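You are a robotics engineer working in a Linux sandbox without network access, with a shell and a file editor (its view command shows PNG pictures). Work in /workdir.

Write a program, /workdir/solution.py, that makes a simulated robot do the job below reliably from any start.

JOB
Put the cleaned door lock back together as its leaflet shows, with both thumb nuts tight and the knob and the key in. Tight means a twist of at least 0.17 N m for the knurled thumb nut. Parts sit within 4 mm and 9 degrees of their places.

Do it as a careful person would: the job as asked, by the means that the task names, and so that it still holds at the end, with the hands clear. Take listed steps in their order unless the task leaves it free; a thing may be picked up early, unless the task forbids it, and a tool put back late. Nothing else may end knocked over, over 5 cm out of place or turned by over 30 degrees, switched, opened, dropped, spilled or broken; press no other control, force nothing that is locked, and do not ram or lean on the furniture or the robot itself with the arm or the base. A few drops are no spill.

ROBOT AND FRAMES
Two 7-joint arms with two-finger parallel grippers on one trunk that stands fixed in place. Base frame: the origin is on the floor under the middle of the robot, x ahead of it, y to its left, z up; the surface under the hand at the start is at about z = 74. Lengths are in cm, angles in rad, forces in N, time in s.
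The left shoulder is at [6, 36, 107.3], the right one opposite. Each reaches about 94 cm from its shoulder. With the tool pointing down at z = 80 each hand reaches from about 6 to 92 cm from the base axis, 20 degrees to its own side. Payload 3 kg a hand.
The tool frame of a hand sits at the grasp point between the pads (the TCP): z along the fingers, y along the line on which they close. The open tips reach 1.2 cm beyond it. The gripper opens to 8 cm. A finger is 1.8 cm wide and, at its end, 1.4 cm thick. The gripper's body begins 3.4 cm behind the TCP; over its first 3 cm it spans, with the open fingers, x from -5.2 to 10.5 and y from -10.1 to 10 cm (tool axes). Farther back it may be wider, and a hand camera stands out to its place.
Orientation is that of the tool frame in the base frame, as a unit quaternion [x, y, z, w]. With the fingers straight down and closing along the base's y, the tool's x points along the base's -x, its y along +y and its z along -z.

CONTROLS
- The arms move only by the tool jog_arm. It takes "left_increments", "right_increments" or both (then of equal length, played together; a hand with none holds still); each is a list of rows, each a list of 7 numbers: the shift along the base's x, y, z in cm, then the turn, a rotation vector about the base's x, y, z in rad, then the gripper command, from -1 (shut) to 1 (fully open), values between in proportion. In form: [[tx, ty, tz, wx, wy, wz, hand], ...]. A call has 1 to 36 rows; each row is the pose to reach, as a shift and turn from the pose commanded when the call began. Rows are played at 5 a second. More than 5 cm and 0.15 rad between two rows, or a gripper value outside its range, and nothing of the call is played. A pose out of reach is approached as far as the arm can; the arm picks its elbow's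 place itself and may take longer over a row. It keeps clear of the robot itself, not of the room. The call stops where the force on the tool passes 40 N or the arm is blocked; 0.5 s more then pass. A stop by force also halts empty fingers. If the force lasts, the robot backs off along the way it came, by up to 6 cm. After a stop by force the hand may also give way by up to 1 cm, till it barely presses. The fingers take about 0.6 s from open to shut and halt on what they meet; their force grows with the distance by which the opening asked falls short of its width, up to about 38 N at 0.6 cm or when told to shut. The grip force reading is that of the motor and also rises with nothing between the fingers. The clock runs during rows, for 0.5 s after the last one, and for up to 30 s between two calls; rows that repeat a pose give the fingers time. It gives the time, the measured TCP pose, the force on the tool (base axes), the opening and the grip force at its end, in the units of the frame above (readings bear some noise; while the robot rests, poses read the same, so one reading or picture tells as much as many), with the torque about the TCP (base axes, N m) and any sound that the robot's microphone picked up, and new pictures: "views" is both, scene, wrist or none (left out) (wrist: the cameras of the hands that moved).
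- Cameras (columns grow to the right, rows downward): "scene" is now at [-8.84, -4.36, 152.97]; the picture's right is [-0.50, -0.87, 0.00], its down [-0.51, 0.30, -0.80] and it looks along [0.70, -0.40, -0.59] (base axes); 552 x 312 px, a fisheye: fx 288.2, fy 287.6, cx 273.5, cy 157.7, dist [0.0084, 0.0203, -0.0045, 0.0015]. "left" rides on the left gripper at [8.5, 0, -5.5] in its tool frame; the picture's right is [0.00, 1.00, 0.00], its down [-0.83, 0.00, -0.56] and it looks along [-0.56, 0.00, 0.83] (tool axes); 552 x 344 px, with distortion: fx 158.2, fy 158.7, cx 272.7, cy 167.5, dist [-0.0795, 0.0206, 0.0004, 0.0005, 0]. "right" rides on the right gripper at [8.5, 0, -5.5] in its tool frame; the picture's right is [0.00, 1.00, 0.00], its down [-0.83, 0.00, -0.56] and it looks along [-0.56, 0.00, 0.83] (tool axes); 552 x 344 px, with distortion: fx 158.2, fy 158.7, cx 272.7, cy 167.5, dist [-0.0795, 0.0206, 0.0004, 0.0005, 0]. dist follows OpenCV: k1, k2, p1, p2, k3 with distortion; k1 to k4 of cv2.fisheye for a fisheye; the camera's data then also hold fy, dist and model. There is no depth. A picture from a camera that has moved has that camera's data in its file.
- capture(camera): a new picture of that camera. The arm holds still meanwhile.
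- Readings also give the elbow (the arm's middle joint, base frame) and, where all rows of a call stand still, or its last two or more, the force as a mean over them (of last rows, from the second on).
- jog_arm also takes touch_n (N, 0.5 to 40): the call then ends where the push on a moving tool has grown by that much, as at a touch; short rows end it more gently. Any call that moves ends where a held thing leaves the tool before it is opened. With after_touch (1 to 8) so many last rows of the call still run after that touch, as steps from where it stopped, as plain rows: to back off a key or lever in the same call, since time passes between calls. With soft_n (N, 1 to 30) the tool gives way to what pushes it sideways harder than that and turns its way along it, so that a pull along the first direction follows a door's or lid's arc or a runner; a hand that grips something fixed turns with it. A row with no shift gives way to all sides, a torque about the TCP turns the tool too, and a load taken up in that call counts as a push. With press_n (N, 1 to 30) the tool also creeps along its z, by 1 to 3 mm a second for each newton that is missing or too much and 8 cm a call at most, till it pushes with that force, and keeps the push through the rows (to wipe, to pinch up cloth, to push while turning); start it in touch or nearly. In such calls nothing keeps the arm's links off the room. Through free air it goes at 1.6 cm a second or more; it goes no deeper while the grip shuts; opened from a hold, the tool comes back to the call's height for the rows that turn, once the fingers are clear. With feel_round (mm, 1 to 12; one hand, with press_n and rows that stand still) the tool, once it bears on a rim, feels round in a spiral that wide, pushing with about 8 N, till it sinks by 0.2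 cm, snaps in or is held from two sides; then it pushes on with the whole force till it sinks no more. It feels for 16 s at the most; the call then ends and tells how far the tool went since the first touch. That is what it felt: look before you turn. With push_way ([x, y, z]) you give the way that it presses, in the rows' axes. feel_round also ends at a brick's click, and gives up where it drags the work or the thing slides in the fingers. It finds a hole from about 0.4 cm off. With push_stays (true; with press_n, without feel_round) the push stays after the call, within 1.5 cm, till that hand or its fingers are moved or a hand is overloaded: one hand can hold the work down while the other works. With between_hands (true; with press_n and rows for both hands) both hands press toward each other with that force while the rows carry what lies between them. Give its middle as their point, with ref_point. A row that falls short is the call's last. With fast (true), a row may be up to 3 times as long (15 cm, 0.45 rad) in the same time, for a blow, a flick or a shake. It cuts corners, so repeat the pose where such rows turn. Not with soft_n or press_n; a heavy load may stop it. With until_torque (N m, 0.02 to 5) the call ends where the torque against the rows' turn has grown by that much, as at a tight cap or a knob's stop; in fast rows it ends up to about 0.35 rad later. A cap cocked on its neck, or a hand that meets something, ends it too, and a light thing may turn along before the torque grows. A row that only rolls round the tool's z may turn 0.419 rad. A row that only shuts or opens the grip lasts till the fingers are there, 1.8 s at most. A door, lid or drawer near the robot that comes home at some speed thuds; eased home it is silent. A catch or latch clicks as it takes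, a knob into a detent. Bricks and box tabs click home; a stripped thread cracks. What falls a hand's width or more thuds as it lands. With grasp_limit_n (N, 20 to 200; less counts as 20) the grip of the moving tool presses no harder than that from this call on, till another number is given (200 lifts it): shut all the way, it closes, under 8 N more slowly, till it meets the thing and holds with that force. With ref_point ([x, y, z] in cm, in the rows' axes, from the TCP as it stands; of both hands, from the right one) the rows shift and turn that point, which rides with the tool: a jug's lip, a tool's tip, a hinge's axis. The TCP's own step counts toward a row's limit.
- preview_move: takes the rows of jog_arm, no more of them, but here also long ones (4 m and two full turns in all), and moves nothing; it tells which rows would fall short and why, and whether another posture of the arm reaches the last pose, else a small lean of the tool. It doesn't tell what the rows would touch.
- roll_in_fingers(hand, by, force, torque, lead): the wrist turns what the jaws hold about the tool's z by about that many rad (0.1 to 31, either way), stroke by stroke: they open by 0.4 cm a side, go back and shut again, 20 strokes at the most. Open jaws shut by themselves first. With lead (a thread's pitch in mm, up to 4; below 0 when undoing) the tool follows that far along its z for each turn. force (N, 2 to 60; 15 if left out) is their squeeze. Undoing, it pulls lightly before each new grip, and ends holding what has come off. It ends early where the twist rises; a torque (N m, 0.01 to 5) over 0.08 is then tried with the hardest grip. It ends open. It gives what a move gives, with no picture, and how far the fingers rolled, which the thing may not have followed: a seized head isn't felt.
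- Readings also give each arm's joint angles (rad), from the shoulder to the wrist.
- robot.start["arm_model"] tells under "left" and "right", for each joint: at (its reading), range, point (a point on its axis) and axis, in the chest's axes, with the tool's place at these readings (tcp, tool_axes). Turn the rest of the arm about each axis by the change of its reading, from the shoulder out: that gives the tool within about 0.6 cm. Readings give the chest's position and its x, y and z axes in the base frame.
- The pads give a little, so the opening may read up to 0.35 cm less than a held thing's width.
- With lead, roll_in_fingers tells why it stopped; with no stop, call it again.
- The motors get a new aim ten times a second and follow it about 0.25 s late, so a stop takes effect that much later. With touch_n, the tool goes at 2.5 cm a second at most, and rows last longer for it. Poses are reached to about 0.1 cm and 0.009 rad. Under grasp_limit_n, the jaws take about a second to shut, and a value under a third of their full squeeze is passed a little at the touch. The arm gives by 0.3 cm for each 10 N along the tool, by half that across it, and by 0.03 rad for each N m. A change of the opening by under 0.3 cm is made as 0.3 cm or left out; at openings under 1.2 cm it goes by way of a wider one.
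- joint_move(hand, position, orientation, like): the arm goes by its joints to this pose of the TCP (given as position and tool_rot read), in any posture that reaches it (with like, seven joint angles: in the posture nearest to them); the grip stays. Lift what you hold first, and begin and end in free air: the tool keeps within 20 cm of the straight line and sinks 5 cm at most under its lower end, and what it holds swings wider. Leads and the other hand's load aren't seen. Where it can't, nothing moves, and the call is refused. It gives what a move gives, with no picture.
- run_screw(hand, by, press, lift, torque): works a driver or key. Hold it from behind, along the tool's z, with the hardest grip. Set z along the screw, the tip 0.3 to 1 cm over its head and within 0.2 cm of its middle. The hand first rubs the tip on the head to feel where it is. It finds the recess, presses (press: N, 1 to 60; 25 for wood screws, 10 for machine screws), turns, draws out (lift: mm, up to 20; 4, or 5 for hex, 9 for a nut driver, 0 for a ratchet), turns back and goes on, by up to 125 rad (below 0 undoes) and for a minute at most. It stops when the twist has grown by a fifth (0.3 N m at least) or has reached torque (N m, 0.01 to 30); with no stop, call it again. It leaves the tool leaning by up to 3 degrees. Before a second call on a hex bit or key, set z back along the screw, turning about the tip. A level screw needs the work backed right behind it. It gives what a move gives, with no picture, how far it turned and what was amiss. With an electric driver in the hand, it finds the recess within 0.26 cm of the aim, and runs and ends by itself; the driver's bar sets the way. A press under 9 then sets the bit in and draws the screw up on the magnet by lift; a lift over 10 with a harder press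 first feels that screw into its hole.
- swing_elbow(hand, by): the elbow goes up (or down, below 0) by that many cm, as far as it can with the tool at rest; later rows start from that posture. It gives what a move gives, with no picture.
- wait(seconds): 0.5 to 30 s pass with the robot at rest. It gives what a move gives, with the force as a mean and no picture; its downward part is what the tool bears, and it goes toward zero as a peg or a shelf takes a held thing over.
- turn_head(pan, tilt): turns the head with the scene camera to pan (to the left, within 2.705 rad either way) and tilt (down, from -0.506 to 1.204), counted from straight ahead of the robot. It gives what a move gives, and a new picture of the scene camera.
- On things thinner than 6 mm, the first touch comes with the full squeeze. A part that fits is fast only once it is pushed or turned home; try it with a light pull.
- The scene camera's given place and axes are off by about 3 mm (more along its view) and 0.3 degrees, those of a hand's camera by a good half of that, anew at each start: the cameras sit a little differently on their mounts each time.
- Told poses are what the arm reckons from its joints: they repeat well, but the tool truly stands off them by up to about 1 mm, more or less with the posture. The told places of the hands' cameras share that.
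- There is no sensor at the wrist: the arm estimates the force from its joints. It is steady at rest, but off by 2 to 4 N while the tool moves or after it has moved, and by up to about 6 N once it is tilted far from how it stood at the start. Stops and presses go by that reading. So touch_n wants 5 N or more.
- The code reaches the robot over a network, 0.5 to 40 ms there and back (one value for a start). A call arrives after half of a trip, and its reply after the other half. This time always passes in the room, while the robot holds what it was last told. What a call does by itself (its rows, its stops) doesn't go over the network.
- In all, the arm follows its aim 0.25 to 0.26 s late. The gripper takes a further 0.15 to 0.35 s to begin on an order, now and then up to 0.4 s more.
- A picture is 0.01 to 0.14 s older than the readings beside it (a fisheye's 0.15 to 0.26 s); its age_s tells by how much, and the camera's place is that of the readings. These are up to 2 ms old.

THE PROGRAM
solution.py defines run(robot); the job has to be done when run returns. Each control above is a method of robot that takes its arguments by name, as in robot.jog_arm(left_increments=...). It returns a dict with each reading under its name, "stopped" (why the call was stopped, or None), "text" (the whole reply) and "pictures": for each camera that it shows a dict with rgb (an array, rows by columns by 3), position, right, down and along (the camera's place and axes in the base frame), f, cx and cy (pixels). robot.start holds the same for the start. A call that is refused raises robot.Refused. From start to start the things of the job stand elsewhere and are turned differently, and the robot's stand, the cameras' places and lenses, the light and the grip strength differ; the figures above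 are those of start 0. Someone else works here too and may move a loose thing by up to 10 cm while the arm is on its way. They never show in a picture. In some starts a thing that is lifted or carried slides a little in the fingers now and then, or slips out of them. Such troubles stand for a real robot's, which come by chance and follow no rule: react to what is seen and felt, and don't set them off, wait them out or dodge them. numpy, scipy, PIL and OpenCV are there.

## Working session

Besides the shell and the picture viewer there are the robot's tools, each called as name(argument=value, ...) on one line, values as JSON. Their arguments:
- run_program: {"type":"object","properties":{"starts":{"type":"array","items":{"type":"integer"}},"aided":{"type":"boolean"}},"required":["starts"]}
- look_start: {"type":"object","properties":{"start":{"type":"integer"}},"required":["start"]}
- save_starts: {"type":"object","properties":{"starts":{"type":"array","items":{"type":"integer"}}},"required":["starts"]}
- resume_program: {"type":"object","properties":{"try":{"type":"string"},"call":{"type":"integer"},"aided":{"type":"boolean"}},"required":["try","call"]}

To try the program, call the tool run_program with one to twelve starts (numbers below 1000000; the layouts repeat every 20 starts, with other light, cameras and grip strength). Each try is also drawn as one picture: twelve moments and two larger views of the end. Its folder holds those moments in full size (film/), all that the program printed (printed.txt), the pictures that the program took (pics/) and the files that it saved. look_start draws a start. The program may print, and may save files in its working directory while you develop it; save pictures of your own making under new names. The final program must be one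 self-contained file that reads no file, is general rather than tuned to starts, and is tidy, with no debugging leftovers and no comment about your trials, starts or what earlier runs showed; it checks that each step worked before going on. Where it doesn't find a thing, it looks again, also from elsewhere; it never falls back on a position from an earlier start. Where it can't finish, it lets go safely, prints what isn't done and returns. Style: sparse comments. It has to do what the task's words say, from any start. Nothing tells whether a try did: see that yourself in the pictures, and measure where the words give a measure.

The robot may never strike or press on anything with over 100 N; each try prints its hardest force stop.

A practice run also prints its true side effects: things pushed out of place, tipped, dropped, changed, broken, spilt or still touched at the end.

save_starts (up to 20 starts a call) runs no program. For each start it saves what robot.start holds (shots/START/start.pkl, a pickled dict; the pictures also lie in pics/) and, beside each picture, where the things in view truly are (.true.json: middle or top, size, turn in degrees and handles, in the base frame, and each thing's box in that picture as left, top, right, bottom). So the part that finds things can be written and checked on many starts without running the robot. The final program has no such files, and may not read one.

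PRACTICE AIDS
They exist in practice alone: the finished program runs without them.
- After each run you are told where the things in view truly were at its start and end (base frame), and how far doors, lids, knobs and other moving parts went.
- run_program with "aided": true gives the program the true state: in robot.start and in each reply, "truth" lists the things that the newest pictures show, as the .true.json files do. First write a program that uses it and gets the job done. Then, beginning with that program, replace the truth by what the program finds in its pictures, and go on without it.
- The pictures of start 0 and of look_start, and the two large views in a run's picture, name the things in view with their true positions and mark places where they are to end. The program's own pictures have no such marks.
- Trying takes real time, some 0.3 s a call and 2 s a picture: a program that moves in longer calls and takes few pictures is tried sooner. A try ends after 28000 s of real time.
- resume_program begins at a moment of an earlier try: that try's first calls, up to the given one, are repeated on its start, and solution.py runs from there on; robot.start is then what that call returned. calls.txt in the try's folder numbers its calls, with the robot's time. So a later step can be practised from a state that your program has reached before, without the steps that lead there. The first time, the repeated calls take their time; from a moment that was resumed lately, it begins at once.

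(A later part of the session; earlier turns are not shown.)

```bash
cd /workdir && cat src/f_t_planner.py src/d_arm.py
```

```text
@dataclass
class Move:
    """Take the part, which lies at pose, with this arm, grip and opening, and bring it to goal (None: into the lock)."""
    part: Part
    arm: Arm
    pose: np.ndarray
    grip: np.record
    opening: float
    cost: float
    goal: np.ndarray = None


class Planner:
    """Chooses the next move for a part: straight in, else to where it can be gripped better, else a part in its way."""

    TIGHTNESS = ((0, 0.9, 0.5), (0.5, 0.5, 0.3), (1.8, 0.25, 0.1))

    def __init__(self, scene, right, left):
        self.scene, self.right, self.left = scene, right, left
        self.rng, self.doubts = np.random.default_rng(0), {}

    def distrust(self, move):
        """Makes moves like one that failed less welcome."""
        self.doubts.setdefault(move.part, []).append(move.pose @ move.grip.tool)

    @staticmethod
    def reaches(arm, tool):
        above = shifted(tool, Z * max(3, TALLEST + 1.5 - tool[2, 3]))
        return all(arm.posture(pose) is not None for pose in (above, tool, tool @ frame(-2.2 * Z)))

    def picks(self, part, poses, grips, heights, arm):
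        """The ways to take a part, which lies at any of the poses, the best first."""
        tools = (np.array(poses)[:, None] @ grips.tool).reshape(-1, 4, 4)
        lean = np.arccos(-np.clip(tools[:, 2, 2], -1, 1))
        costs = np.tile(grips.cost, len(poses)) + 2 * lean + arm.strain(tools)
        for failed in self.doubts.get(part, ()):
            costs += 2 * np.exp(-np.sum((tools - failed) ** 2, (1, 2)))
        index = np.flatnonzero(lean < rad(55))
        index, (extra, slack, margin) = np.tile(index, 3), np.repeat(self.TIGHTNESS, len(index), 0).T
        costs, openings = costs[index] + extra, np.clip(grips.width[index % len(grips)] + 2 * slack, 1.3, 8)
        order = np.argsort(costs, kind="stable")
        for some in np.split(order, range(200, len(order), 1000)):
            for back, wide in itertools.product((0, 1, 2.2), np.unique(margin)):
                free = margin[some] != wide
                free[~free] = heights.fits(tools[index[some[~free]]] @ frame(-back * Z), openings[some[~free]], wide)
                some = some[free]
            for k in some:
                pose, grip = poses[index[k] // len(grips)], grips[index[k] % len(grips)]
                if part.allows(grip, openings[k]) and self.reaches(arm, tools[index[k]]):
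                    yield Move(part, arm, pose, grip, openings[k], costs[k])

    def entries(self, part, place, heights, arm):
        """The grips with which the part can be set in at a place; those with room for the fingers, if there are any."""
        grips = part.grips[[heights.room(place @ grip.tool, 0, 0.2, fingers=False) > 0
                            and self.reaches(arm, place @ grip.tool) for grip in part.grips]]
        grips.cost += 1.5 * arm.strain(place @ grips.tool)
        for margin, sunk in ((0.3, 0), (0.1, 0), (0, 0.25))[0 if len(part.grips) > 10 else 2:]:
            roomy = heights.fits(frame(sunk * Z) @ place @ grips.tool, np.maximum(1.5, grips.width + 0.5), margin)
            if roomy.any():
                return grips[roomy]
        return grips

    def set_downs(self, part, heights, away_from=()):
        """Upright poses on free spots of the board, the most open first."""
        def distance(blocked):
            return cv2.distanceTransform(np.uint8(~blocked), cv2.DIST_L2, 5) * Heights.CELL

        grid = np.stack(np.meshgrid(np.arange(-24, 25, 3.0), np.arange(-17, 12, 3.0), [0]), -1).reshape(-1, 3)
        free, low = (distance(blocked)[Heights.cells(grid)] for blocked in (np.abs(heights.values) > 0.1, heights.values > 4))
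        merit = np.minimum(free, 5) + 0.3 * np.minimum(low, 12) - 0.03 * np.linalg.norm(grid - part.centre, axis=1)
        for point in away_from:
            merit -= np.maximum(0, 14 - np.linalg.norm((grid - point)[:, :2], axis=1))
        poses = [frame(grid[i] - turn(Z * yaw) @ part.shape.centre * [1, 1, 0], turn(Z * yaw))
                 for i in np.argsort(-merit)[:10] for yaw in rad(self.rng.permutation(12) * 30)]
        footprints = [apply(pose, part.shape.skin) for pose in poses]
        return [pose for pose, points in zip(poses, footprints)
                if heights.at(points, 1.0).max() < 0.1 and heights.at(points).min() > -0.1]

    @staticmethod
    def laid(part, upright, tilt_left):
        """The part's pose over an upright one with so much of its present tilt left, just touching the ground."""
        righted = part.righted(part.pose)
        tilt = np.pi * righted[:3, 0] if righted[2, 2] < -0.9999 else rotvec(aligning(Z, righted[:3, 2]))
        level = turn(-tilt) @ righted[:3, :3]
        axes = upright[:3, :3] @ level.T @ turn(unit(tilt) * min(tilt_left, np.linalg.norm(tilt))) @ level
        if part.shape is KEY and np.abs(axes[2, 1:]).max() < 0.25:
            # On its edge the key can't be pinched across its bow, so it is set down to topple.
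            axes = axes @ turn(Z * np.copysign(0.3, axes[2, 0] * -axes[2, 1]))
        pose = frame(apply(upright, part.shape.centre) - axes @ part.shape.centre, axes) @ inv(righted) @ part.pose
        return shifted(pose, Z * (upright[2, 3] + 0.05 - apply(pose, part.shape.skin)[:, 2].min()))

    def staging(self, part, heights, goals, arm):
        """A move that lays the part down at one of the goals: upright if it can, on its side if it is upside down."""
        tilt = angle(part.righted(part.pose)[:3, 2], Z)
        levels = [(0, 0), (rad(12), 0.5), (rad(24), 1.5), (rad(32), 3)] * (not part.tall)
        levels += [(rad(90), 3), (rad(100), 3.5), (rad(107), 5)] * bool(tilt > rad(120)) + [(tilt, 10)] * bool(tilt > rad(30))
        if not levels or not goals:
            return None
        grips = part.carrying(self.rng)
        tools = np.array([self.laid(part, HOME, tilt_left) for tilt_left, _ in levels])[:, None] @ grips.holding
        drops = np.maximum(0, 0.05 - lowest_of_hand(tools, grips.width + 1))
        extras = np.array(levels)[:, 1:] + 3 * drops + 99 * (drops > 0.4)
        grips.cost += extras.min(0)
        for move in itertools.islice(self.picks(part, [part.pose], grips[grips.cost < 99], heights, arm), 100):
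            index = np.argmax(grips.cost == move.grip.cost)
            level = extras[:, index].argmin()
            for goal in goals:
                goal = shifted(self.laid(part, goal, levels[level][0]), Z * drops[level, index])
                tool = goal @ move.grip.holding
                if heights.room(tool, move.grip.width + 1, 0.3) > -0.1 and self.reaches(arm, tool):
                    return replace(move, goal=goal)
        return None

    def putting_down(self, part, in_hand, arm):
        """Where a held part can be laid down as it is."""
        heights = self.scene.heights(part)
        for goal in self.set_downs(part, heights):
            goal = self.laid(part, goal, np.pi)
            if heights.room(goal @ inv(in_hand), arm.width + 1, 0.3) > -0.4 and self.reaches(arm, goal @ inv(in_hand)):
                return goal
        raise Trouble(f"there is no room to put the {part.name} down")

    def stowing(self, part, heights, arm):
        """A move that stands the key or the knob in its holder."""
        if not part.tall or part.on_stand(part.pose):
            return None
        grips = self.entries(part, part.stand, heights, arm)
        move = next(self.picks(part, [part.pose @ turned for turned in part.alike], grips, heights, arm), None)
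        return move and replace(move, goal=part.stand)

    def raising(self, in_hand, heights):
        """A way for the tool that pushes the tip of a key, pinched across its bow, against a holder till it hangs straight.

        Returns the key's pose in the tool frame by then, and the way if there is room for one.
        """
        bow, swing = apply(in_hand, BOW), np.arctan2(*-in_hand[[0, 2], 2])
        hanging, slope = twisted(in_hand, np.r_[0, 0, 0, -swing * Y], bow), min(abs(swing), rad(60))
        for a, b in (side for block in (KEY_BLOCK, KNOB_BLOCK) for side in zip(block, np.roll(block, -1, 0))):
            along = np.r_[unit(b - a), 0]
            out = np.cross(along, Z)
            tip, axes = np.r_[(a + b) / 2, 0.8] + 0.28 * out, tool_axes(np.arctan2(*out[1::-1]) + np.pi * (swing < 0))
            upright = frame(tip, axes @ hanging[:3, :3])
            way = [twisted(upright, np.r_[0, 0, 0, along * slope * left], tip)
                   @ inv(twisted(hanging, np.r_[0, 0, 0, Y * swing * left], bow)) for left in np.linspace(1, 0, 20)]
            way = [shifted(way[0], 0.8 * out), *way, way[-1], shifted(way[-1], 0.8 * out)]
            if (heights.fits(np.array(way), np.full(len(way), 2.4), 0.4).all() and heights.gap(apply(way[0] @ in_hand, KEY.skin), 0.3) > 0
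                    and all(self.reaches(self.right, tool) for tool in (way[0], way[-1]))):
                return hanging, way
        return hanging, None

    def erecting(self, key, heights):
        """A move that takes a fallen key across its bow, to be raised and put in."""
        grips = key.carrying(self.rng)
        grips = grips[(np.abs(grips.holding[:, 0, 1]) > 0.99) & (grips.width > 2) & (grips.holding[:, 2, 2] < 0.35)]
        for move in itertools.islice(self.picks(key, [key.pose], grips, heights, self.right), 30):
            hanging, way = self.raising(inv(move.grip.holding), heights)
            tool = self.scene.place(key) @ inv(hanging)
            if way and heights.room(tool, 4, 0.2) > 0 and self.reaches(self.right, tool):
                return move
        return None

    def fetching(self, part, ignored, hopeful):
        heights = self.scene.heights(part, *ignored, hopeful=hopeful)
        grips = self.entries(part, self.scene.place(part), heights, self.right)

        def direct(pose, turns):
            return next(self.picks(part, [pose @ turned for turned in turns], grips, heights, self.right), None)

        move = direct(part.pose, part.alike)
        if part.shape is KEY and not move:
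            move = self.erecting(part, heights)
        if not len(grips) or move and move.cost < 3 + 3 * part.tall:
            return move
        upright = [turned for turned in part.alike if turned[2, 2] > 0.999]

        def handy(goal):
            if part.shape is KEY or part.tall and part.pose[2, 2] < -0.5:
                return True
            onward = direct(self.laid(part, goal, np.pi) if part.tall else goal, upright)
            return onward and onward.cost < 6

        @cache
        def goals():
            return list(itertools.islice(filter(handy, self.set_downs(part, heights)), 30))

        for arm in (self.right, self.left):
            if not move or move.cost > 6:
                other = self.stowing(part, heights, arm) or self.staging(part, heights, goals(), arm)
                move = other if other and (not move or other.cost + 1 < move.cost) else move
        return move

    def clearing(self, other, part):
        heights = self.scene.heights(other)
        goals = self.set_downs(other, heights, [part.centre, self.scene.place(part)[:3, 3]])
        moves = (self.stowing(other, heights, arm) or self.staging(other, heights, goals, arm) for arm in (self.right, self.left))
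        return next(filter(None, moves), None)

    def next_move(self, part):
        near = [other for other in self.scene.loose if other is not part and other.pose is not None
                and min(np.linalg.norm(other.centre - at) for at in (part.centre, self.scene.place(part)[:3, 3]))
                < other.shape.radius + (12 if other.tall else 6)]
        for hopeful in (False, True):
            move = self.fetching(part, [], hopeful)
            if not move and near and self.fetching(part, near, hopeful):
                blocking = near
                for other in sorted(near, key=lambda other: (other.shape is not KEY, -np.linalg.norm(other.centre - part.centre))):
                    fewer = [one for one in blocking if one is not other]
                    blocking = fewer if fewer and self.fetching(part, fewer, hopeful) else blocking
                move = next(filter(None, (self.clearing(other, part) for other in blocking)), None)
            if move:
                return move
        raise Trouble(f"there is no room to take the {part.name}")


WORK_SPOT = (45, -5, 74.9)
CAMERA, TIPS = np.array([8.5, 0, -5.5]), 1.3


def camera_at(point, yaw, pitch=0.0):
    """The tool pose that puts the hand's camera at a point."""
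    axes = tool_axes(yaw, pitch)
    return frame(point - axes @ CAMERA, axes)


class Arm:
    """One arm with its hand camera. Its poses are in the board's frame, which it takes to lie at origin.

    mount and offset are how the camera and the fingers stand off their told places.
    """

    def __init__(self, robot, side):
        self.robot, self.side = robot, side
        self.outward = 1 if side == "left" else -1
        model = robot.start["arm_model"][side]
        chest = frame(robot.start["chest position"], np.array(robot.start["chest axes"]).T)
        self.zero, self.limits = np.array(model["at"]), np.array(model["range"])
        self.pivots, self.axes = apply(chest, model["point"]), unit(np.array(model["axis"]) @ chest[:3, :3].T)
        self.zero_pose = chest @ frame(model["tcp"], Rotation.from_matrix(np.array(model["tool_axes"]).T).as_matrix())
        self.mount, self.offset, self.origin = np.eye(4), np.eye(4), frame(WORK_SPOT)
        self.sharpening, self.calibrated = 0.0, False
        self.read(robot.start)
        self.commanded, self.opening = self.told, 8.0

    @property
    def pose(self):
        return inv(self.origin) @ self.told @ self.offset

    @property
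    def aim(self):
        return inv(self.origin) @ self.commanded @ self.offset

    def in_base(self, pose):
        return self.origin @ pose @ inv(self.offset)

    def read(self, reply):
        def own(name):
            return np.array(reply[f"{self.side}_{name}"])

        self.told = frame(own("position"), Rotation.from_quat(own("tool_rot")).as_matrix())
        self.joints, self.width = own("joint angles"), float(own("width"))
        self.force, self.torque = own("contact_force"), own("ft_torque")
        return reply

    def chain(self, joints):
        """The tool's pose, and each joint's pivot and axis."""
        moved, pivots, axes = np.eye(4), [], []
        for pivot, axis, by in zip(self.pivots, self.axes, joints - self.zero):
            pivots.append(apply(moved, pivot))
            axes.append(moved[:3, :3] @ axis)
            spin = turn(axis * by)
            moved = moved @ frame(pivot - spin @ pivot, spin)
        return moved @ self.zero_pose, np.array(pivots), np.array(axes)

    def solve(self, pose, joints):
        """Joint angles for a pose, with the third joint left as it is."""
        joints, free = np.array(joints, float), [0, 1, 3, 4, 5, 6]
        for _ in range(25):
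            at, pivots, axes = self.chain(joints)
            error = np.r_[(pose[:3, 3] - at[:3, 3]) / 30, cv2.Rodrigues(pose[:3, :3] @ at[:3, :3].T)[0].ravel()]
            if np.abs(error).max() < 1e-3:
                joints[6] = (joints[6] - self.limits[6].mean() + np.pi) % (2 * np.pi) - np.pi + self.limits[6].mean()
                return joints
            jacobian = np.c_[np.cross(axes, at[:3, 3] - pivots) / 30, axes][free]
            step = np.linalg.solve(jacobian @ jacobian.T + 1e-4 * np.eye(6), jacobian @ error)
            joints[free] += step * min(1, 0.6 / np.abs(step).max())
        return None

    def posture(self, pose, caution=1.0):
        """A posture clear of the joints' ends, with the elbow up and not out toward the room."""
        pose = self.in_base(pose)
        to = pose[:3, 3] - self.pivots[0]
        heading = np.arctan2(to[1], to[0]) * self.axes[0, 2]
        guess = np.array([heading, 0.4, 0, 2.2, 0, 0.6, 0])
        guess[6] = rotvec(inv(self.chain(guess)[0]) @ pose)[2]
        for swing in (0, 0.3, -0.3, 0.6, -0.6, 0.9, -0.9):
            guess[2] = swing
            joints = self.solve(pose, guess)
            if joints is None:
                if swing == 0:
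                    return None
                continue
            margin = np.minimum(joints - self.limits[:, 0], self.limits[:, 1] - joints)
            elbow_out = (self.chain(joints)[1][3, 1] - self.pivots[0, 1]) * self.outward
            if np.all(margin + 0.1 * (1 - caution) > [0.1, 0.1, 0.1, 0.015, 0.1, 0.1, 0.25]) and elbow_out < 3.5:
                return joints
        return None

    def strain(self, tools):
        """How near the wrist would come to the ends of its turn, from 0 to 1, for many poses."""
        tools = self.in_base(tools)
        to = tools[..., :3, 3] - self.pivots[0]
        wrist = (np.arctan2(to[..., 1], to[..., 0]) + np.arctan2(tools[..., 0, 1], tools[..., 1, 1])) * self.axes[0, 2]
        return ramp(wrapped(wrist - self.limits[6].mean()), np.pi - 1.3, np.pi)

    def sweep(self, joints, count):
        """The tool's poses while each joint turns evenly to a new posture."""
        return np.array([inv(self.origin) @ self.chain(between)[0] for between in np.linspace(self.joints, joints, count)])

    def order(self, control, **arguments):
        try:
            return getattr(self.robot, control)(**arguments)
        except self.robot.Refused as refusal:
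            raise Trouble(f"the {self.side} arm refuses: {refusal}") from None

    def swing_to(self, pose):
        joints, pose = self.posture(pose, 0), self.in_base(pose)
        if joints is None:
            raise Trouble(f"the {self.side} arm can't reach that far")
        reply = self.read(self.order("joint_move", hand=self.side, position=pose[:3, 3].tolist(), like=joints.tolist(),
                                     orientation=Rotation.from_matrix(pose[:3, :3]).as_quat().tolist()))
        self.commanded = self.told if reply["stopped"] else pose
        if reply["stopped"]:
            raise Trouble(f"the {self.side} arm was stopped: {reply['stopped']}")

    def straighten(self, clear):
        """Takes out, above a height, the twist that the upper arm has gathered. A folded arm bears less of it."""
        for height in (clear + 6, clear + 3, clear + 1.3):
            raised = shifted(self.aim, Z * max(0, height - self.aim[2, 3]))
            joints = self.posture(raised, 0)
            if joints is not None:
                twisted_too_far = abs(joints[2] - self.joints[2]) > (0.3 if joints[3] > 2.8 else 0.8)
                if twisted_too_far and not self.move(raised, 4.5, rest=0):
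                    if lowest_of_hand(self.sweep(joints, 20), np.full(20, self.width)).min() > clear - 1.2:
                        self.swing_to(raised)
                return

    def off(self, pose):
        """How far the tool is from a pose, a tenth of a radian counting as a centimetre."""
        return np.linalg.norm(twist_between(self.pose, pose) * np.repeat([1, 10], 3))

    def follow(self, poses, **options):
        """Goes through the poses, a fifth of a second each; tells why it stopped on the way, if it did."""
        while poses:
            bridge = self.line_to(poses[0], 4.6)[:-1]
            way = (bridge + poses)[:24]
            rows = [[*twist_between(self.commanded, self.in_base(pose)).tolist(), self.opening / 4 - 1] for pose in way]
            reply = self.read(self.order("jog_arm", **{f"{self.side}_increments": rows}, **options))
            short, done = "out of reach" in reply["text"], len(way)
            self.commanded = self.told if reply["stopped"] or short else self.in_base(way[-1])
            if short:
                done -= np.argmin([self.off(pose) for pose in way[::-1]])
            if reply["stopped"] or self.off(way[done - 1]) > 2.8:
                return (reply["stopped"] or "out of reach").split(";")[0]
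            poses = poses[max(1, done - len(bridge)):]
        return None

    def line_to(self, pose, step=3.0, start=None):
        start = self.aim if start is None else start
        twist = twist_between(start, pose)
        count = int(np.ceil(max(np.linalg.norm(twist[:3]) / step, np.linalg.norm(twist[3:]) / 0.14, 0.5)))
        return [twisted(start, twist * (i + 1) / count, start[:3, 3]) for i in range(count)]

    def way_to(self, goal, step):
        """Poses from here to the goal, much as turning each joint evenly would give them."""
        joints = next((found for found in (self.posture(goal, caution) for caution in (1, 0)) if found is not None), None)
        if joints is None:
            raise Trouble(f"the {self.side} arm can't reach that far")
        count = max(np.linalg.norm((goal - self.aim)[:3, 3]) / step, np.abs(joints - self.joints).max() / 0.1)
        way = self.sweep(joints, int(count) + 2)
        errors = np.linspace(twist_between(way[0], self.aim), twist_between(way[-1], goal), len(way))
        return [twisted(pose, error, pose[:3, 3]) for error, pose in zip(errors, way)]

    def move(self, pose, step=3.0, rest=1, **options):
        return self.follow(self.line_to(pose, step) + [pose] * rest, **options)

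    def settle(self, pose, within=0.035):
        """Goes to the pose and takes out what friction leaves of the way."""
        self.move(pose, step=1.5)
        for _ in range(3):
            if self.off(pose) > 0.8:
                raise Trouble(f"the {self.side} hand doesn't get to its place")
            error = twist_between(self.pose, pose)
            if np.linalg.norm(error[:2]) < within and abs(error[2]) < 0.1 and np.linalg.norm(error[3:]) < within / 7:
                break
            self.move(twisted(self.aim, 0.8 * np.clip(error, -0.15, 0.15), self.aim[:3, 3]))

    def set_opening(self, opening):
        self.opening = float(np.clip(opening, 0, 8))
        return self.follow([self.aim] * 3)

    def roll(self, **options):
        reply = self.read(self.order("roll_in_fingers", hand=self.side, **options))
        self.commanded, self.opening = self.told, self.width
        return reply["stopped"], reply["fingers rolled"]

    def look(self):
        return View(self.order("capture", camera=self.side)["pictures"][self.side], self)
```

```bash
cd /workdir && cat src/c_vision.py src/c_w_search.py src/b_shapes.py
```

```text
def ramp(value, low, high):
    return np.clip((value - low) / (high - low), 0, 1)


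class View:
    """A picture from a hand's camera, with the state of that hand."""

    def __init__(self, picture, arm):
        self.arm, self.told_tool, self.hand = arm, arm.told, hand_boxes(arm.width)
        self.rgb, self.lens = picture["rgb"], picture["dist"]
        self.focal, self.middle = np.array([picture["f"], picture["fy"]]), np.array([picture["cx"], picture["cy"]])
        axes = Rotation.from_matrix(np.c_[picture["right"], picture["down"], picture["along"]]).as_matrix()
        self.told = frame(picture["position"], axes)

    @property
    def pose(self):
        return inv(self.arm.origin) @ self.told @ self.arm.mount

    @property
    def tool(self):
        return inv(self.arm.origin) @ self.told_tool @ self.arm.offset

    @property
    def eye(self):
        return self.pose[:3, 3]

    def project(self, points):
        local = apply(inv(self.pose), points)
        x, y = (np.clip(local[..., i] / np.maximum(local[..., 2], 1e-3), -3, 3) for i in (0, 1))
        k1, k2, p1, p2, k3 = self.lens
        square = x * x + y * y
        scale = 1 + square * (k1 + square * (k2 + square * k3))
        return self.middle + self.focal * np.stack([x * scale + 2 * p1 * x * y + p2 * (square + 2 * x * x),
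                                                    y * scale + 2 * p2 * x * y + p1 * (square + 2 * y * y)], -1)

    def frames(self, pixels):
        return np.all((pixels > 3) & (pixels < [self.rgb.shape[1] - 4, 0.8 * self.rgb.shape[0]]), -1)

    def behind_fingers(self, points):
        start = apply(inv(self.tool), points)[:, None]
        rays = apply(inv(self.tool), self.eye) - start + 1e-9
        a, b = (self.hand[:6, 0] - 0.05 - start) / rays, (self.hand[:6, 1] + 0.05 - start) / rays
        return np.any(np.maximum(np.minimum(a, b).max(2), 0) < np.maximum(a, b).min(2), 1)

    def sees(self, points, things):
        seen = self.frames(self.project(points)) & ~self.behind_fingers(points)
        for shape, pose in things:
            seen[seen] = ~shape.hides(apply(inv(pose), points[seen]), apply(inv(pose), self.eye))
        return seen

    @cached_property
    def features(self):
        image = np.sqrt(cv2.GaussianBlur(self.rgb.astype(np.float32), (0, 0), 0.5) / 255 + 0.02)
        red, green, blue = (image + self.arm.sharpening * (image - cv2.GaussianBlur(image, (0, 0), 1))).T
        return np.ascontiguousarray(np.array([(red + green + blue) / 3, 1.5 * (red - green), 1.5 * (green - blue)]).T)

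    @cached_property
    def unblocked(self):
        mask = np.ones(self.rgb.shape[:2], np.float32)
        for low, high in self.hand[:6]:
            corners = self.project(apply(self.tool, list(itertools.product(*zip(low - 0.15, high + 0.15)))))
            cv2.fillConvexPoly(mask, cv2.convexHull(np.int32(corners)), 0)
        mask[int(0.8 * len(mask)):] = mask[:2] = mask[:, :2] = mask[:, -2:] = 0
        return mask

    @cached_property
    def colours(self):
        """How much each pixel looks like each material, judged against the wood."""
        red, green, blue = np.log(cv2.GaussianBlur(self.rgb.astype(np.float32), (0, 0), 0.7) + 8).transpose(2, 0, 1)
        tones, wood = np.dstack([red - green, green - blue, green]), np.array([0.15, 0.3, 4.9])
        for width in (0.14, 0.08):
            alike = np.all(np.abs(tones - wood) < [0.7 * width, width, 1.2], 2) & (self.unblocked > 0)
            wood = np.median(tones[alike], 0) if alike.sum() > 500 else wood
        warm, yellow, light = (tones - np.float32(wood)).transpose(2, 0, 1)
        grey, blued = ramp(0.54 * warm - 0.84 * yellow, 0.05, 0.12), ramp(-yellow, 0.36, 0.46)
        brass = np.minimum(ramp(yellow, 0.12, 0.28), ramp(yellow - 2 * warm, -0.05, 0.15))
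        copper, grey = ramp(warm - 0.4 * yellow, 0.14, 0.24), grey * (1 - blued)
        return dict(brass=brass, copper=copper, blue=blued,
                    steel=grey * ramp(light, -1.0, -0.6), black=grey * ramp(-light, 0.2, 0.6),
                    table=ramp(yellow / 3 - warm, 0.09, 0.13) * ramp(warm, -0.38, -0.32) * ramp(-yellow, 0, 0.05),
                    wood=ramp(yellow, -0.13, -0.08) * ramp(warm, -0.1, -0.06) * (1 - brass) * (1 - copper))

    def showing(self, material, shape=None):
        """For each pixel, the material it shows and how much it counts. Things far wider than a given shape hardly do."""
        shown, counted = self.colours[material] * self.unblocked, self.unblocked
        if shape is not None:
            reach = (np.median(shape.high - shape.low) / 2 + 0.7) * self.focal[0] / max(self.eye[2] - shape.high[2], 5)
            covered = (self.colours["wood"] + self.colours["table"]) * self.unblocked < 0.5
            inner = cv2.distanceTransform(np.uint8(covered), cv2.DIST_L2, 3) > reach
            small = cv2.distanceTransform(np.uint8(~inner), cv2.DIST_L2, 3) > 1.25 * reach + 2
            shown, counted = shown * small, counted * np.float32(np.where(small | ~covered, 1, 0.3))
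        return np.dstack([shown, counted])

    def outline(self, shape, pose, others):
        """The points of a shape's edges that this view should show, and the normals to them in the picture."""
        points, tangents = shape.edges(apply(inv(pose), self.eye))
        placed = apply(pose, points)
        along = self.project(apply(pose, points + 0.01 * tangents)) - self.project(placed)
        seen = self.sees(placed, others) & (np.linalg.norm(along, axis=1) > 0.02)
        return points[seen], unit(along[seen])[:, ::-1] * [-1, 1]

    def nearest_edges(self, pixels, normals, reach):
        """How far along each normal the picture has an edge, and how strong it is, from 0 to 1."""
        steps = np.arange(-reach - 1, reach + 1.01, 0.5)
        spots = pixels[:, None] + steps[:, None] * normals[:, None]
        profile = sum(sample(self.features, spots + side * normals[:, None, ::-1] * [-1, 1], cv2.INTER_CUBIC)
                      for side in (-1, 0, 1)) / 3
        slope = np.linalg.norm(profile[:, 2:] - profile[:, :-2], axis=2)
        before, at, after, steps = slope[:, :-2], slope[:, 1:-1], slope[:, 2:], steps[2:-2]
        merit = ((at >= before) & (at >= after)) * np.minimum(at, 0.08) ** 0.7 * np.exp(-1.4 * (steps / reach) ** 2)
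        best = np.arange(len(pixels)), merit.argmax(1)
        offset = steps[best[1]] + 0.25 * (before - after)[best] / np.minimum((before - 2 * at + after)[best], -1e-6)
        found = merit[best] > 0
        return offset * found, np.clip((at[best] - 0.008) / 0.04, 0, 1) * found


def sample(image, pixels, interpolation=cv2.INTER_LINEAR):
    flat = pixels.reshape(-1, 2).astype(np.float32)
    rows = np.resize(flat, (len(flat) // 1000 + 1, 1000, 2))
    values = cv2.remap(image, rows, None, interpolation, borderMode=cv2.BORDER_REPLICATE)
    return values.reshape(-1, *image.shape[2:])[:len(flat)].reshape(pixels.shape[:-1] + image.shape[2:])


FREE = np.array([3, 3, 3, 1, 1, 1.0])
UPRIGHT = np.array([3, 3, 3, 1e-5, 1e-5, 1])
LEVEL = np.array([3, 3, 1e-5, 1e-5, 1e-5, 1])
MOUNT_PLAY = np.array([0.2, 0.2, 0.2, 0.004, 0.004, 0.004])


def fit(shape, pose, views, play=FREE, axes=np.eye(3), others=(), reaches=(4, 3, 2, 1.5, 1.5), about=None, calibrate=None):
    """Moves a shape till its edges lie on those in the views; returns its pose and the share of edges that do.

    play is the doubt in the pose, as shifts along and turns about axes through the shape's point about.
    calibrate is an arm whose camera is fitted too.
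    """
    basis = np.kron(np.eye(2), axes)
    doubt = np.r_[play, MOUNT_PLAY] if calibrate else play
    gone, support = np.zeros(len(doubt)), 0.0
    for reach in reaches:
        matches = []
        for view in views:
            points, normals = view.outline(shape, pose, others)
            if len(points):
                pixels = view.project(apply(pose, points))
                offsets, strength = view.nearest_edges(pixels, normals, reach)
                matches.append((view, points, normals, pixels + offsets[:, None] * normals, strength))
        if not matches:
            return pose, 0.0
        for _ in range(3):
            centre, rows, errors = apply(pose, shape.centre if about is None else about), [], []
            for view, points, normals, targets, _ in matches:
                placed = apply(pose, points)
                pixels = view.project(placed)
                slope = np.sum((view.project(placed + 0.01 * np.eye(3)[:, None]) - pixels) * normals, 2).T / 0.01
                row = np.c_[slope, np.cross(placed - centre, slope)] @ basis
                if calibrate:
                    own = np.c_[slope, np.cross(placed - view.eye, slope)] @ np.kron(np.eye(2), view.pose[:3, :3])
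                    row = np.c_[row, -own]
                rows.append(row * doubt)
                errors.append(np.sum((targets - pixels) * normals, 1))
            rows, errors = np.vstack(rows), np.concatenate(errors)
            strength = np.concatenate([match[4] for match in matches])
            weighted = rows.T * strength ** 2 / (1 + (4 * errors / reach) ** 2)
            step = np.linalg.solve(weighted @ rows + np.eye(len(doubt)), weighted @ errors - gone)
            gone += step
            pose = twisted(pose, basis @ (step * doubt)[:6], centre)
            if calibrate:
                calibrate.mount = calibrate.mount @ twisted(np.eye(4), (step * doubt)[6:], np.zeros(3))
        support = float(np.mean(strength * np.exp(-(errors / 0.7) ** 2)))
    return pose, support


def calibrate(arm, views, lock, others):
    """From views of the case: how a hand's camera sits, how soft its pictures are, and where the arm takes the lock to be."""
    results = []
    for shift in np.vstack([np.zeros(3), 0.35 * np.eye(3), -0.35 * np.eye(3)]):
        arm.mount = frame(shift)
        results.append((*fit(CASE, lock, views, LEVEL, others=others, reaches=(6, 4, 3, 2), calibrate=arm), arm.mount))
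    seen, _, arm.mount = max(results, key=SCORE)
    seen, support = fit(CASE, seen, views, LEVEL, others=others, reaches=(2, 1.5, 1.5), calibrate=arm)
    stripes = np.array([(0.88, y, z) for y in (-5.47, -4.97, 4.97, 5.47) for z in np.linspace(-0.4, 0.8, 8)])
    for _ in range(3):
        errors = []
        for view in views:
            offsets, strength = view.nearest_edges(view.project(apply(view.tool, stripes)), np.tile(X[:2], (32, 1)), 2.5)
            errors.append(np.where(strength > 0.3, offsets, np.nan).reshape(4, -1))
        aside = np.nanmean(np.nanmedian(np.hstack(errors), 1)) * np.linalg.norm(CAMERA) / views[0].focal[0]
        arm.offset = arm.offset @ frame(Y * aside)
    arm.origin, arm.sharpening = arm.origin @ seen @ inv(lock), float(2 * ramp(-support, -0.6, -0.45))
    return support


def case_guesses(view, span, count, cell=0.25):
    """Poses at which a view from above shows something like the case: a dark rim with light around it."""
    line = np.arange(-span, span, cell)
    grid = np.stack(np.meshgrid(line, line, [RIM / 2], indexing="ij"), -1)[:, :, 0]
    dark = sample(view.showing("black")[..., 0], view.project(grid))
    near = np.stack(np.meshgrid(*[np.arange(-11, 11.1, cell)] * 2, indexing="ij"), -1)
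    guesses = []
    for yaw in np.arange(0, np.pi, rad(6)):
        out = (np.abs(near @ turn(Z * yaw)[:2, :2]) - CASE.high[:2]).max(2)
        rim, around = (out < 0) & (out > -0.8), (out > 0.8) & (out < 2)
        response = cv2.filter2D(dark, -1, rim / rim.sum() - around / around.sum())
        for at in np.argwhere((response > 0.3) & (response == ndimage.maximum_filter(response, 25))):
            guesses.append((response[tuple(at)], grid[tuple(at)] * [1, 1, 0], yaw))
    guesses = sorted(guesses, key=lambda guess: -guess[0])[:count]
    return [frame(spot, turn(Z * (yaw + flip))) for _, spot, yaw in guesses for flip in (0, np.pi)]


class Hull:
    """How much each cell of a block of space shows one material in all the views."""

    def __init__(self, views, material, low, high, cell, shape=None):
        self.low, self.cell = low, cell
        self.grid = np.stack(np.meshgrid(*[np.arange(a, b, cell) for a, b in zip(low, high)], indexing="ij"), -1)
        steepness = np.array([unit(view.eye - self.grid[:, :, :1] * [1, 1, 0])[..., 2:] ** 3 for view in views])
        shown, counted = sum(weight * sample(view.showing(material, shape), view.project(self.grid))
                             for view, weight in zip(views, steepness / steepness.max(0))).transpose(3, 0, 1, 2)
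        self.values = (shown / np.maximum(counted, min(len(views), 1.5))) ** 2

    def at(self, points):
        return ndimage.map_coordinates(self.values, np.moveaxis((points - self.low) / self.cell, -1, 0), order=1)

    def match(self, shape, axes, centres):
        """For many poses at once: the material on the shape's upper side, less that just beside it."""
        points, normals, beside = shape.probes
        up = axes[:, 2] @ normals.T
        inside, outside = (self.at(centres[:, None] + (points + gap * normals) @ axes.transpose(0, 2, 1))
                           for gap in (-0.1, 0.55))
        return (np.average(inside, 1, shape.paints(points + shape.centre) * (np.maximum(up, 0) + 0.1))
                - 0.8 * np.average(outside, 1, beside * (1 - up ** 2) + 1e-6))

    def search(self, shape, ground, allowed, count, lifts, toppled):
        """Likely poses of the shape, the best first.

        ground gives the height under points, and the shape may lie lifts over it; toppled is the chance that it isn't upright.
        """
        rng = np.random.default_rng(0)
        top = self.values.max(2)
        odds = (top * (1.05 - ndimage.uniform_filter(top, round(7 / self.cell))) ** 2 * allowed(self.grid[:, :, 0])).ravel()
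        spots = self.grid[:, :, 0].reshape(-1, 3)[rng.choice(len(odds), count, p=(odds + 1e-9) / (odds + 1e-9).sum())]
        spots[:, 2] = rng.choice(lifts, count)
        odd = rng.random(count) < 0.5
        turns = Rotation.from_rotvec(Z * rng.uniform(0, 2 * np.pi, (count, 1)))
        sides = np.pi / 2 * rng.choice([X, -X, Y, -Y, 2 * X], count) * (rng.random((count, 1)) < toppled)
        turns = turns * Rotation.from_rotvec(0.4 * odd[:, None] * rng.normal(size=(count, 3))) * Rotation.from_rotvec(sides)

        def rate(turns, spots):
            axes, centres = turns.as_matrix(), spots * [1, 1, 0]
            placed = centres[:, None] + shape.probes[0] @ axes.transpose(0, 2, 1)
            centres[:, 2] = (ground(placed) - placed[..., 2]).max(1) + spots[:, 2]
            return self.match(shape, axes, centres) - 0.06 * (spots[:, 2] + (odd | sides.any(1))) - ~allowed(centres), centres

        merit, centres = rate(turns, spots)
        for size in np.geomspace(1, 0.12, 30):
            spin = size * rng.normal(size=(count, 3)) * np.where(odd[:, None], 1, Z) * min(0.6, 1.6 / shape.radius)
            new_turns, pivots = Rotation.from_rotvec(spin) * turns, rng.choice(shape.probes[0], count)
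            new_spots = spots + size * rng.normal(size=(count, 3)) * (0.4 + 0.15 * shape.radius) * [1, 1, 0.4]
            new_spots += (turns.apply(pivots) - new_turns.apply(pivots)) * [1, 1, 0]
            new_spots[:, 2] = np.clip(new_spots[:, 2], 0, max(lifts) + 1)
            new_merit, new_centres = rate(new_turns, new_spots)
            better = new_merit > merit
            turns[better], spots[better] = new_turns[better], new_spots[better]
            merit[better], centres[better] = new_merit[better], new_centres[better]
        order = np.argsort(-merit)
        return [frame(centre - axes @ shape.centre, axes) for centre, axes in zip(centres[order], turns.as_matrix()[order])]

    def swivel(self, shape, pose, head, count=20000):
        """The likeliest poses that leave the shape's head about where it is, some of them upside down."""
        axes = Rotation.random(count, 0).as_matrix()
        origins = apply(pose, head) - axes @ head
        inverted = axes[:, 2, 2] < -0.97
        origins[inverted] += np.random.default_rng(0).normal(0, 0.5, (inverted.sum(), 3))
        order = np.argsort(-self.match(shape, axes, origins + axes @ shape.centre))
        return [frame(origins[i], axes[i]) for i in (*order[:8], *order[inverted[order]][:4])]


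# The lock's frame lies under the middle of the case, with the bolts' heads toward -x and the latch at +y.
# The board's frame is the same while the case stands where it was found.
FLOOR, SEAT, LEDGE, RIM, STUD_TOP = 0.3, 0.4, 2.0, 2.3, 3.0
STUDS = ((-5.0, 0.7), (5.4, -2.4))
PIN, HUB, KEYHOLE = (0.7, -1.6), (2.2, 2.4), (-1.4, -3.8)
TABLE, TALLEST, HOME = -0.9, 7.2, np.eye(4)
KNOB_HOLDER, KEY_HOLDER = (14.8, 3.2), (22.6, 3.2)
BRASS_REST, COPPER_REST, COVER_REST = (15, -6), (15, -12), (-18, 6.5)

CASE = Shape(
    Prism(0, FLOOR, box(-7.5, 7.5, -5, 5)),
    Prism(FLOOR, RIM, np.array([(-7.5, -3.0), (-7.5, -5), (7.5, -5), (7.5, 5), (-7.5, 5), (-7.5, 3.4), (-7.15, 3.4),
                                (-7.15, 4.65), (7.15, 4.65), (7.15, -4.65), (-7.15, -4.65), (-7.15, -3.0)])),
    Prism(FLOOR, RIM, box(-7.5, -7.15, -0.2, 1.4)),
    *[Prism(FLOOR, LEDGE, box(6.58, 7.15, 4.05, 4.65) * signs) for signs in itertools.product((1, -1), (1, -1))],
    *[Prism(FLOOR, LEDGE, disc(*stud, 0.47)) for stud in STUDS],
    *[Prism(LEDGE, STUD_TOP - 0.1, disc(*stud, 0.29)) for stud in STUDS],
    Prism(FLOOR, 1.75, disc(*PIN, 0.27)),
    Prism(FLOOR, 0.43, disc(*HUB, 1.1), disc(*HUB, 0.9)),
    Prism(FLOOR, 0.4, disc(*KEYHOLE, 0.6), disc(*KEYHOLE, 0.42)),
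    *[Prism(FLOOR, 0.7, box(-4.6, -4.1, 2.4 + 0.48 * s, 2.4 + 0.82 * s)) for s in (1, -1)],
    *[Prism(FLOOR, 0.55, box(4.9, 6.6, 2.4 + 0.63 * s, 2.4 + 0.92 * s)) for s in (1, -1)],
    spacing=0.12, cell=0.05)
DEAD_BOLT = Shape(
    Prism(0, 1.55, box(-5.5, -2.2, -1.28, 1.28)),
    Prism(0, 0.3, box(-2.2, 5.47, -1.1, 1.1), box(2.88, 4.72, -0.36, 0.36)),
    Prism(0.3, 1.23, disc(0.67, 0, 0.25)), spacing=0.1)
LEVER = Shape(Prism(
    0, 0.35, mirrored((-2.9, 1.0), (-2.82, 1.19), (-2.62, 1.28), (0.45, 1.28), (2.28, 0.83), (2.62, 0.62), (2.86, 0.2)),
    disc(1.98, 0, 0.33), mirrored((-2.1, 0.57), (-1.32, 0.57), (-1.32, 0.28), (-0.82, 0.28), (-0.82, 0.57), (-0.05, 0.57))))
LATCH = Shape(
    Prism(0, 1.55, np.array([(-6.4, -0.88), (-6.4, -0.35), (-5.33, 0.88), (-3.67, 0.88), (-3.67, -0.88)])),
    Prism(0, 1.07, box(-3.67, 1.77, -0.4, 0.4)),
    Prism(0, 0.82, box(1.77, 6.38, -2.02, 2.02), box(2.2, 5.83, -1.59, 1.59)), spacing=0.1)
BOLTS = (DEAD_BOLT, LATCH)
FOLLOWER = Shape(
    Prism(0, 1.58, disc(0, 0, 0.82), box(-0.4, 0.4, -0.4, 0.4)),
    *[Prism(0.38, 0.92, box(-0.25, 0.25, 0.7 * s, 1.35 * s)) for s in (1, -1)], spacing=0.06)
SPRING = Shape(Prism(-1.5, 1.5, disc(0, 0.6, 0.58), axis=0), spacing=0.06)
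COVER = Shape(
    Prism(0, 0.28, box(-7.04, 7.04, -4.53, 4.53), *[disc(*stud, 0.33) for stud in STUDS], disc(*HUB, 0.57),
          disc(*KEYHOLE, 0.38), box(-2.68, -1.7, KEYHOLE[1] - 0.22, KEYHOLE[1] + 0.22)),
    Prism(0.28, 1.4, disc(*HUB, 1.39), disc(*HUB, 0.57)), spacing=0.12, cell=0.05)
NUT = Shape(Prism(0, 0.43, disc(0, 0, 0.72), disc(0, 0, 0.28)), Prism(0.43, 1.3, disc(0, 0, 1.19), disc(0, 0, 0.28)),
            spacing=0.06)
BOW = 5.6 * Z
KEY = Shape(
    Prism(0, 4.6, disc(0, 0, 0.28)),
    Prism(-0.22, 0.22, disc(0, BOW[2], 1.2), disc(0, BOW[2], 0.72), axis=1),
    Prism(-0.12, 0.12, box(-1.2, -0.2, 0.3, 1.2), axis=1), spacing=0.06)
KNOB = Shape(
    Prism(0, 2.55, box(-0.35, 0.35, -0.35, 0.35)), Prism(2.55, 2.95, disc(0, 0, 1.03)),
    Prism(2.95, 3.8, disc(0, 0, 0.8)), Ball((0, 0, 5.0), (2.17, 2.17, 1.47)), spacing=0.06, painted=(2.5, np.inf))
KNOB_STEM = Shape(*KNOB.solids[:2], spacing=0.05)
KNOB_BLOCK, KEY_BLOCK = box(-2.25, 2.25, -2.25, 2.25) + KNOB_HOLDER, box(-2.65, 1.8, -1.75, 1.75) + KEY_HOLDER
HOLDERS = Shape(
    Prism(0, 3.0, KNOB_BLOCK, disc(*KNOB_HOLDER, 0.6)), Prism(0, 2.0, KEY_BLOCK),
    *[Prism(0, 0.95, box(x - 0.4, x + 0.4, -3.5, 3.5) + COVER_REST) for x in (-4, 4)],
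    *[Prism(0, 0.95, box(x - 0.38, x + 0.38, -0.9, 0.9) + rest) for x in (-1.35, 1.3) for rest in (BRASS_REST, COPPER_REST)],
    spacing=0.12, cell=0.08)
BOARD = Shape(Prism(TABLE, 0, box(-26.5, 26.5, -19.5, 13.5)), spacing=0.16, cell=0.15)
```

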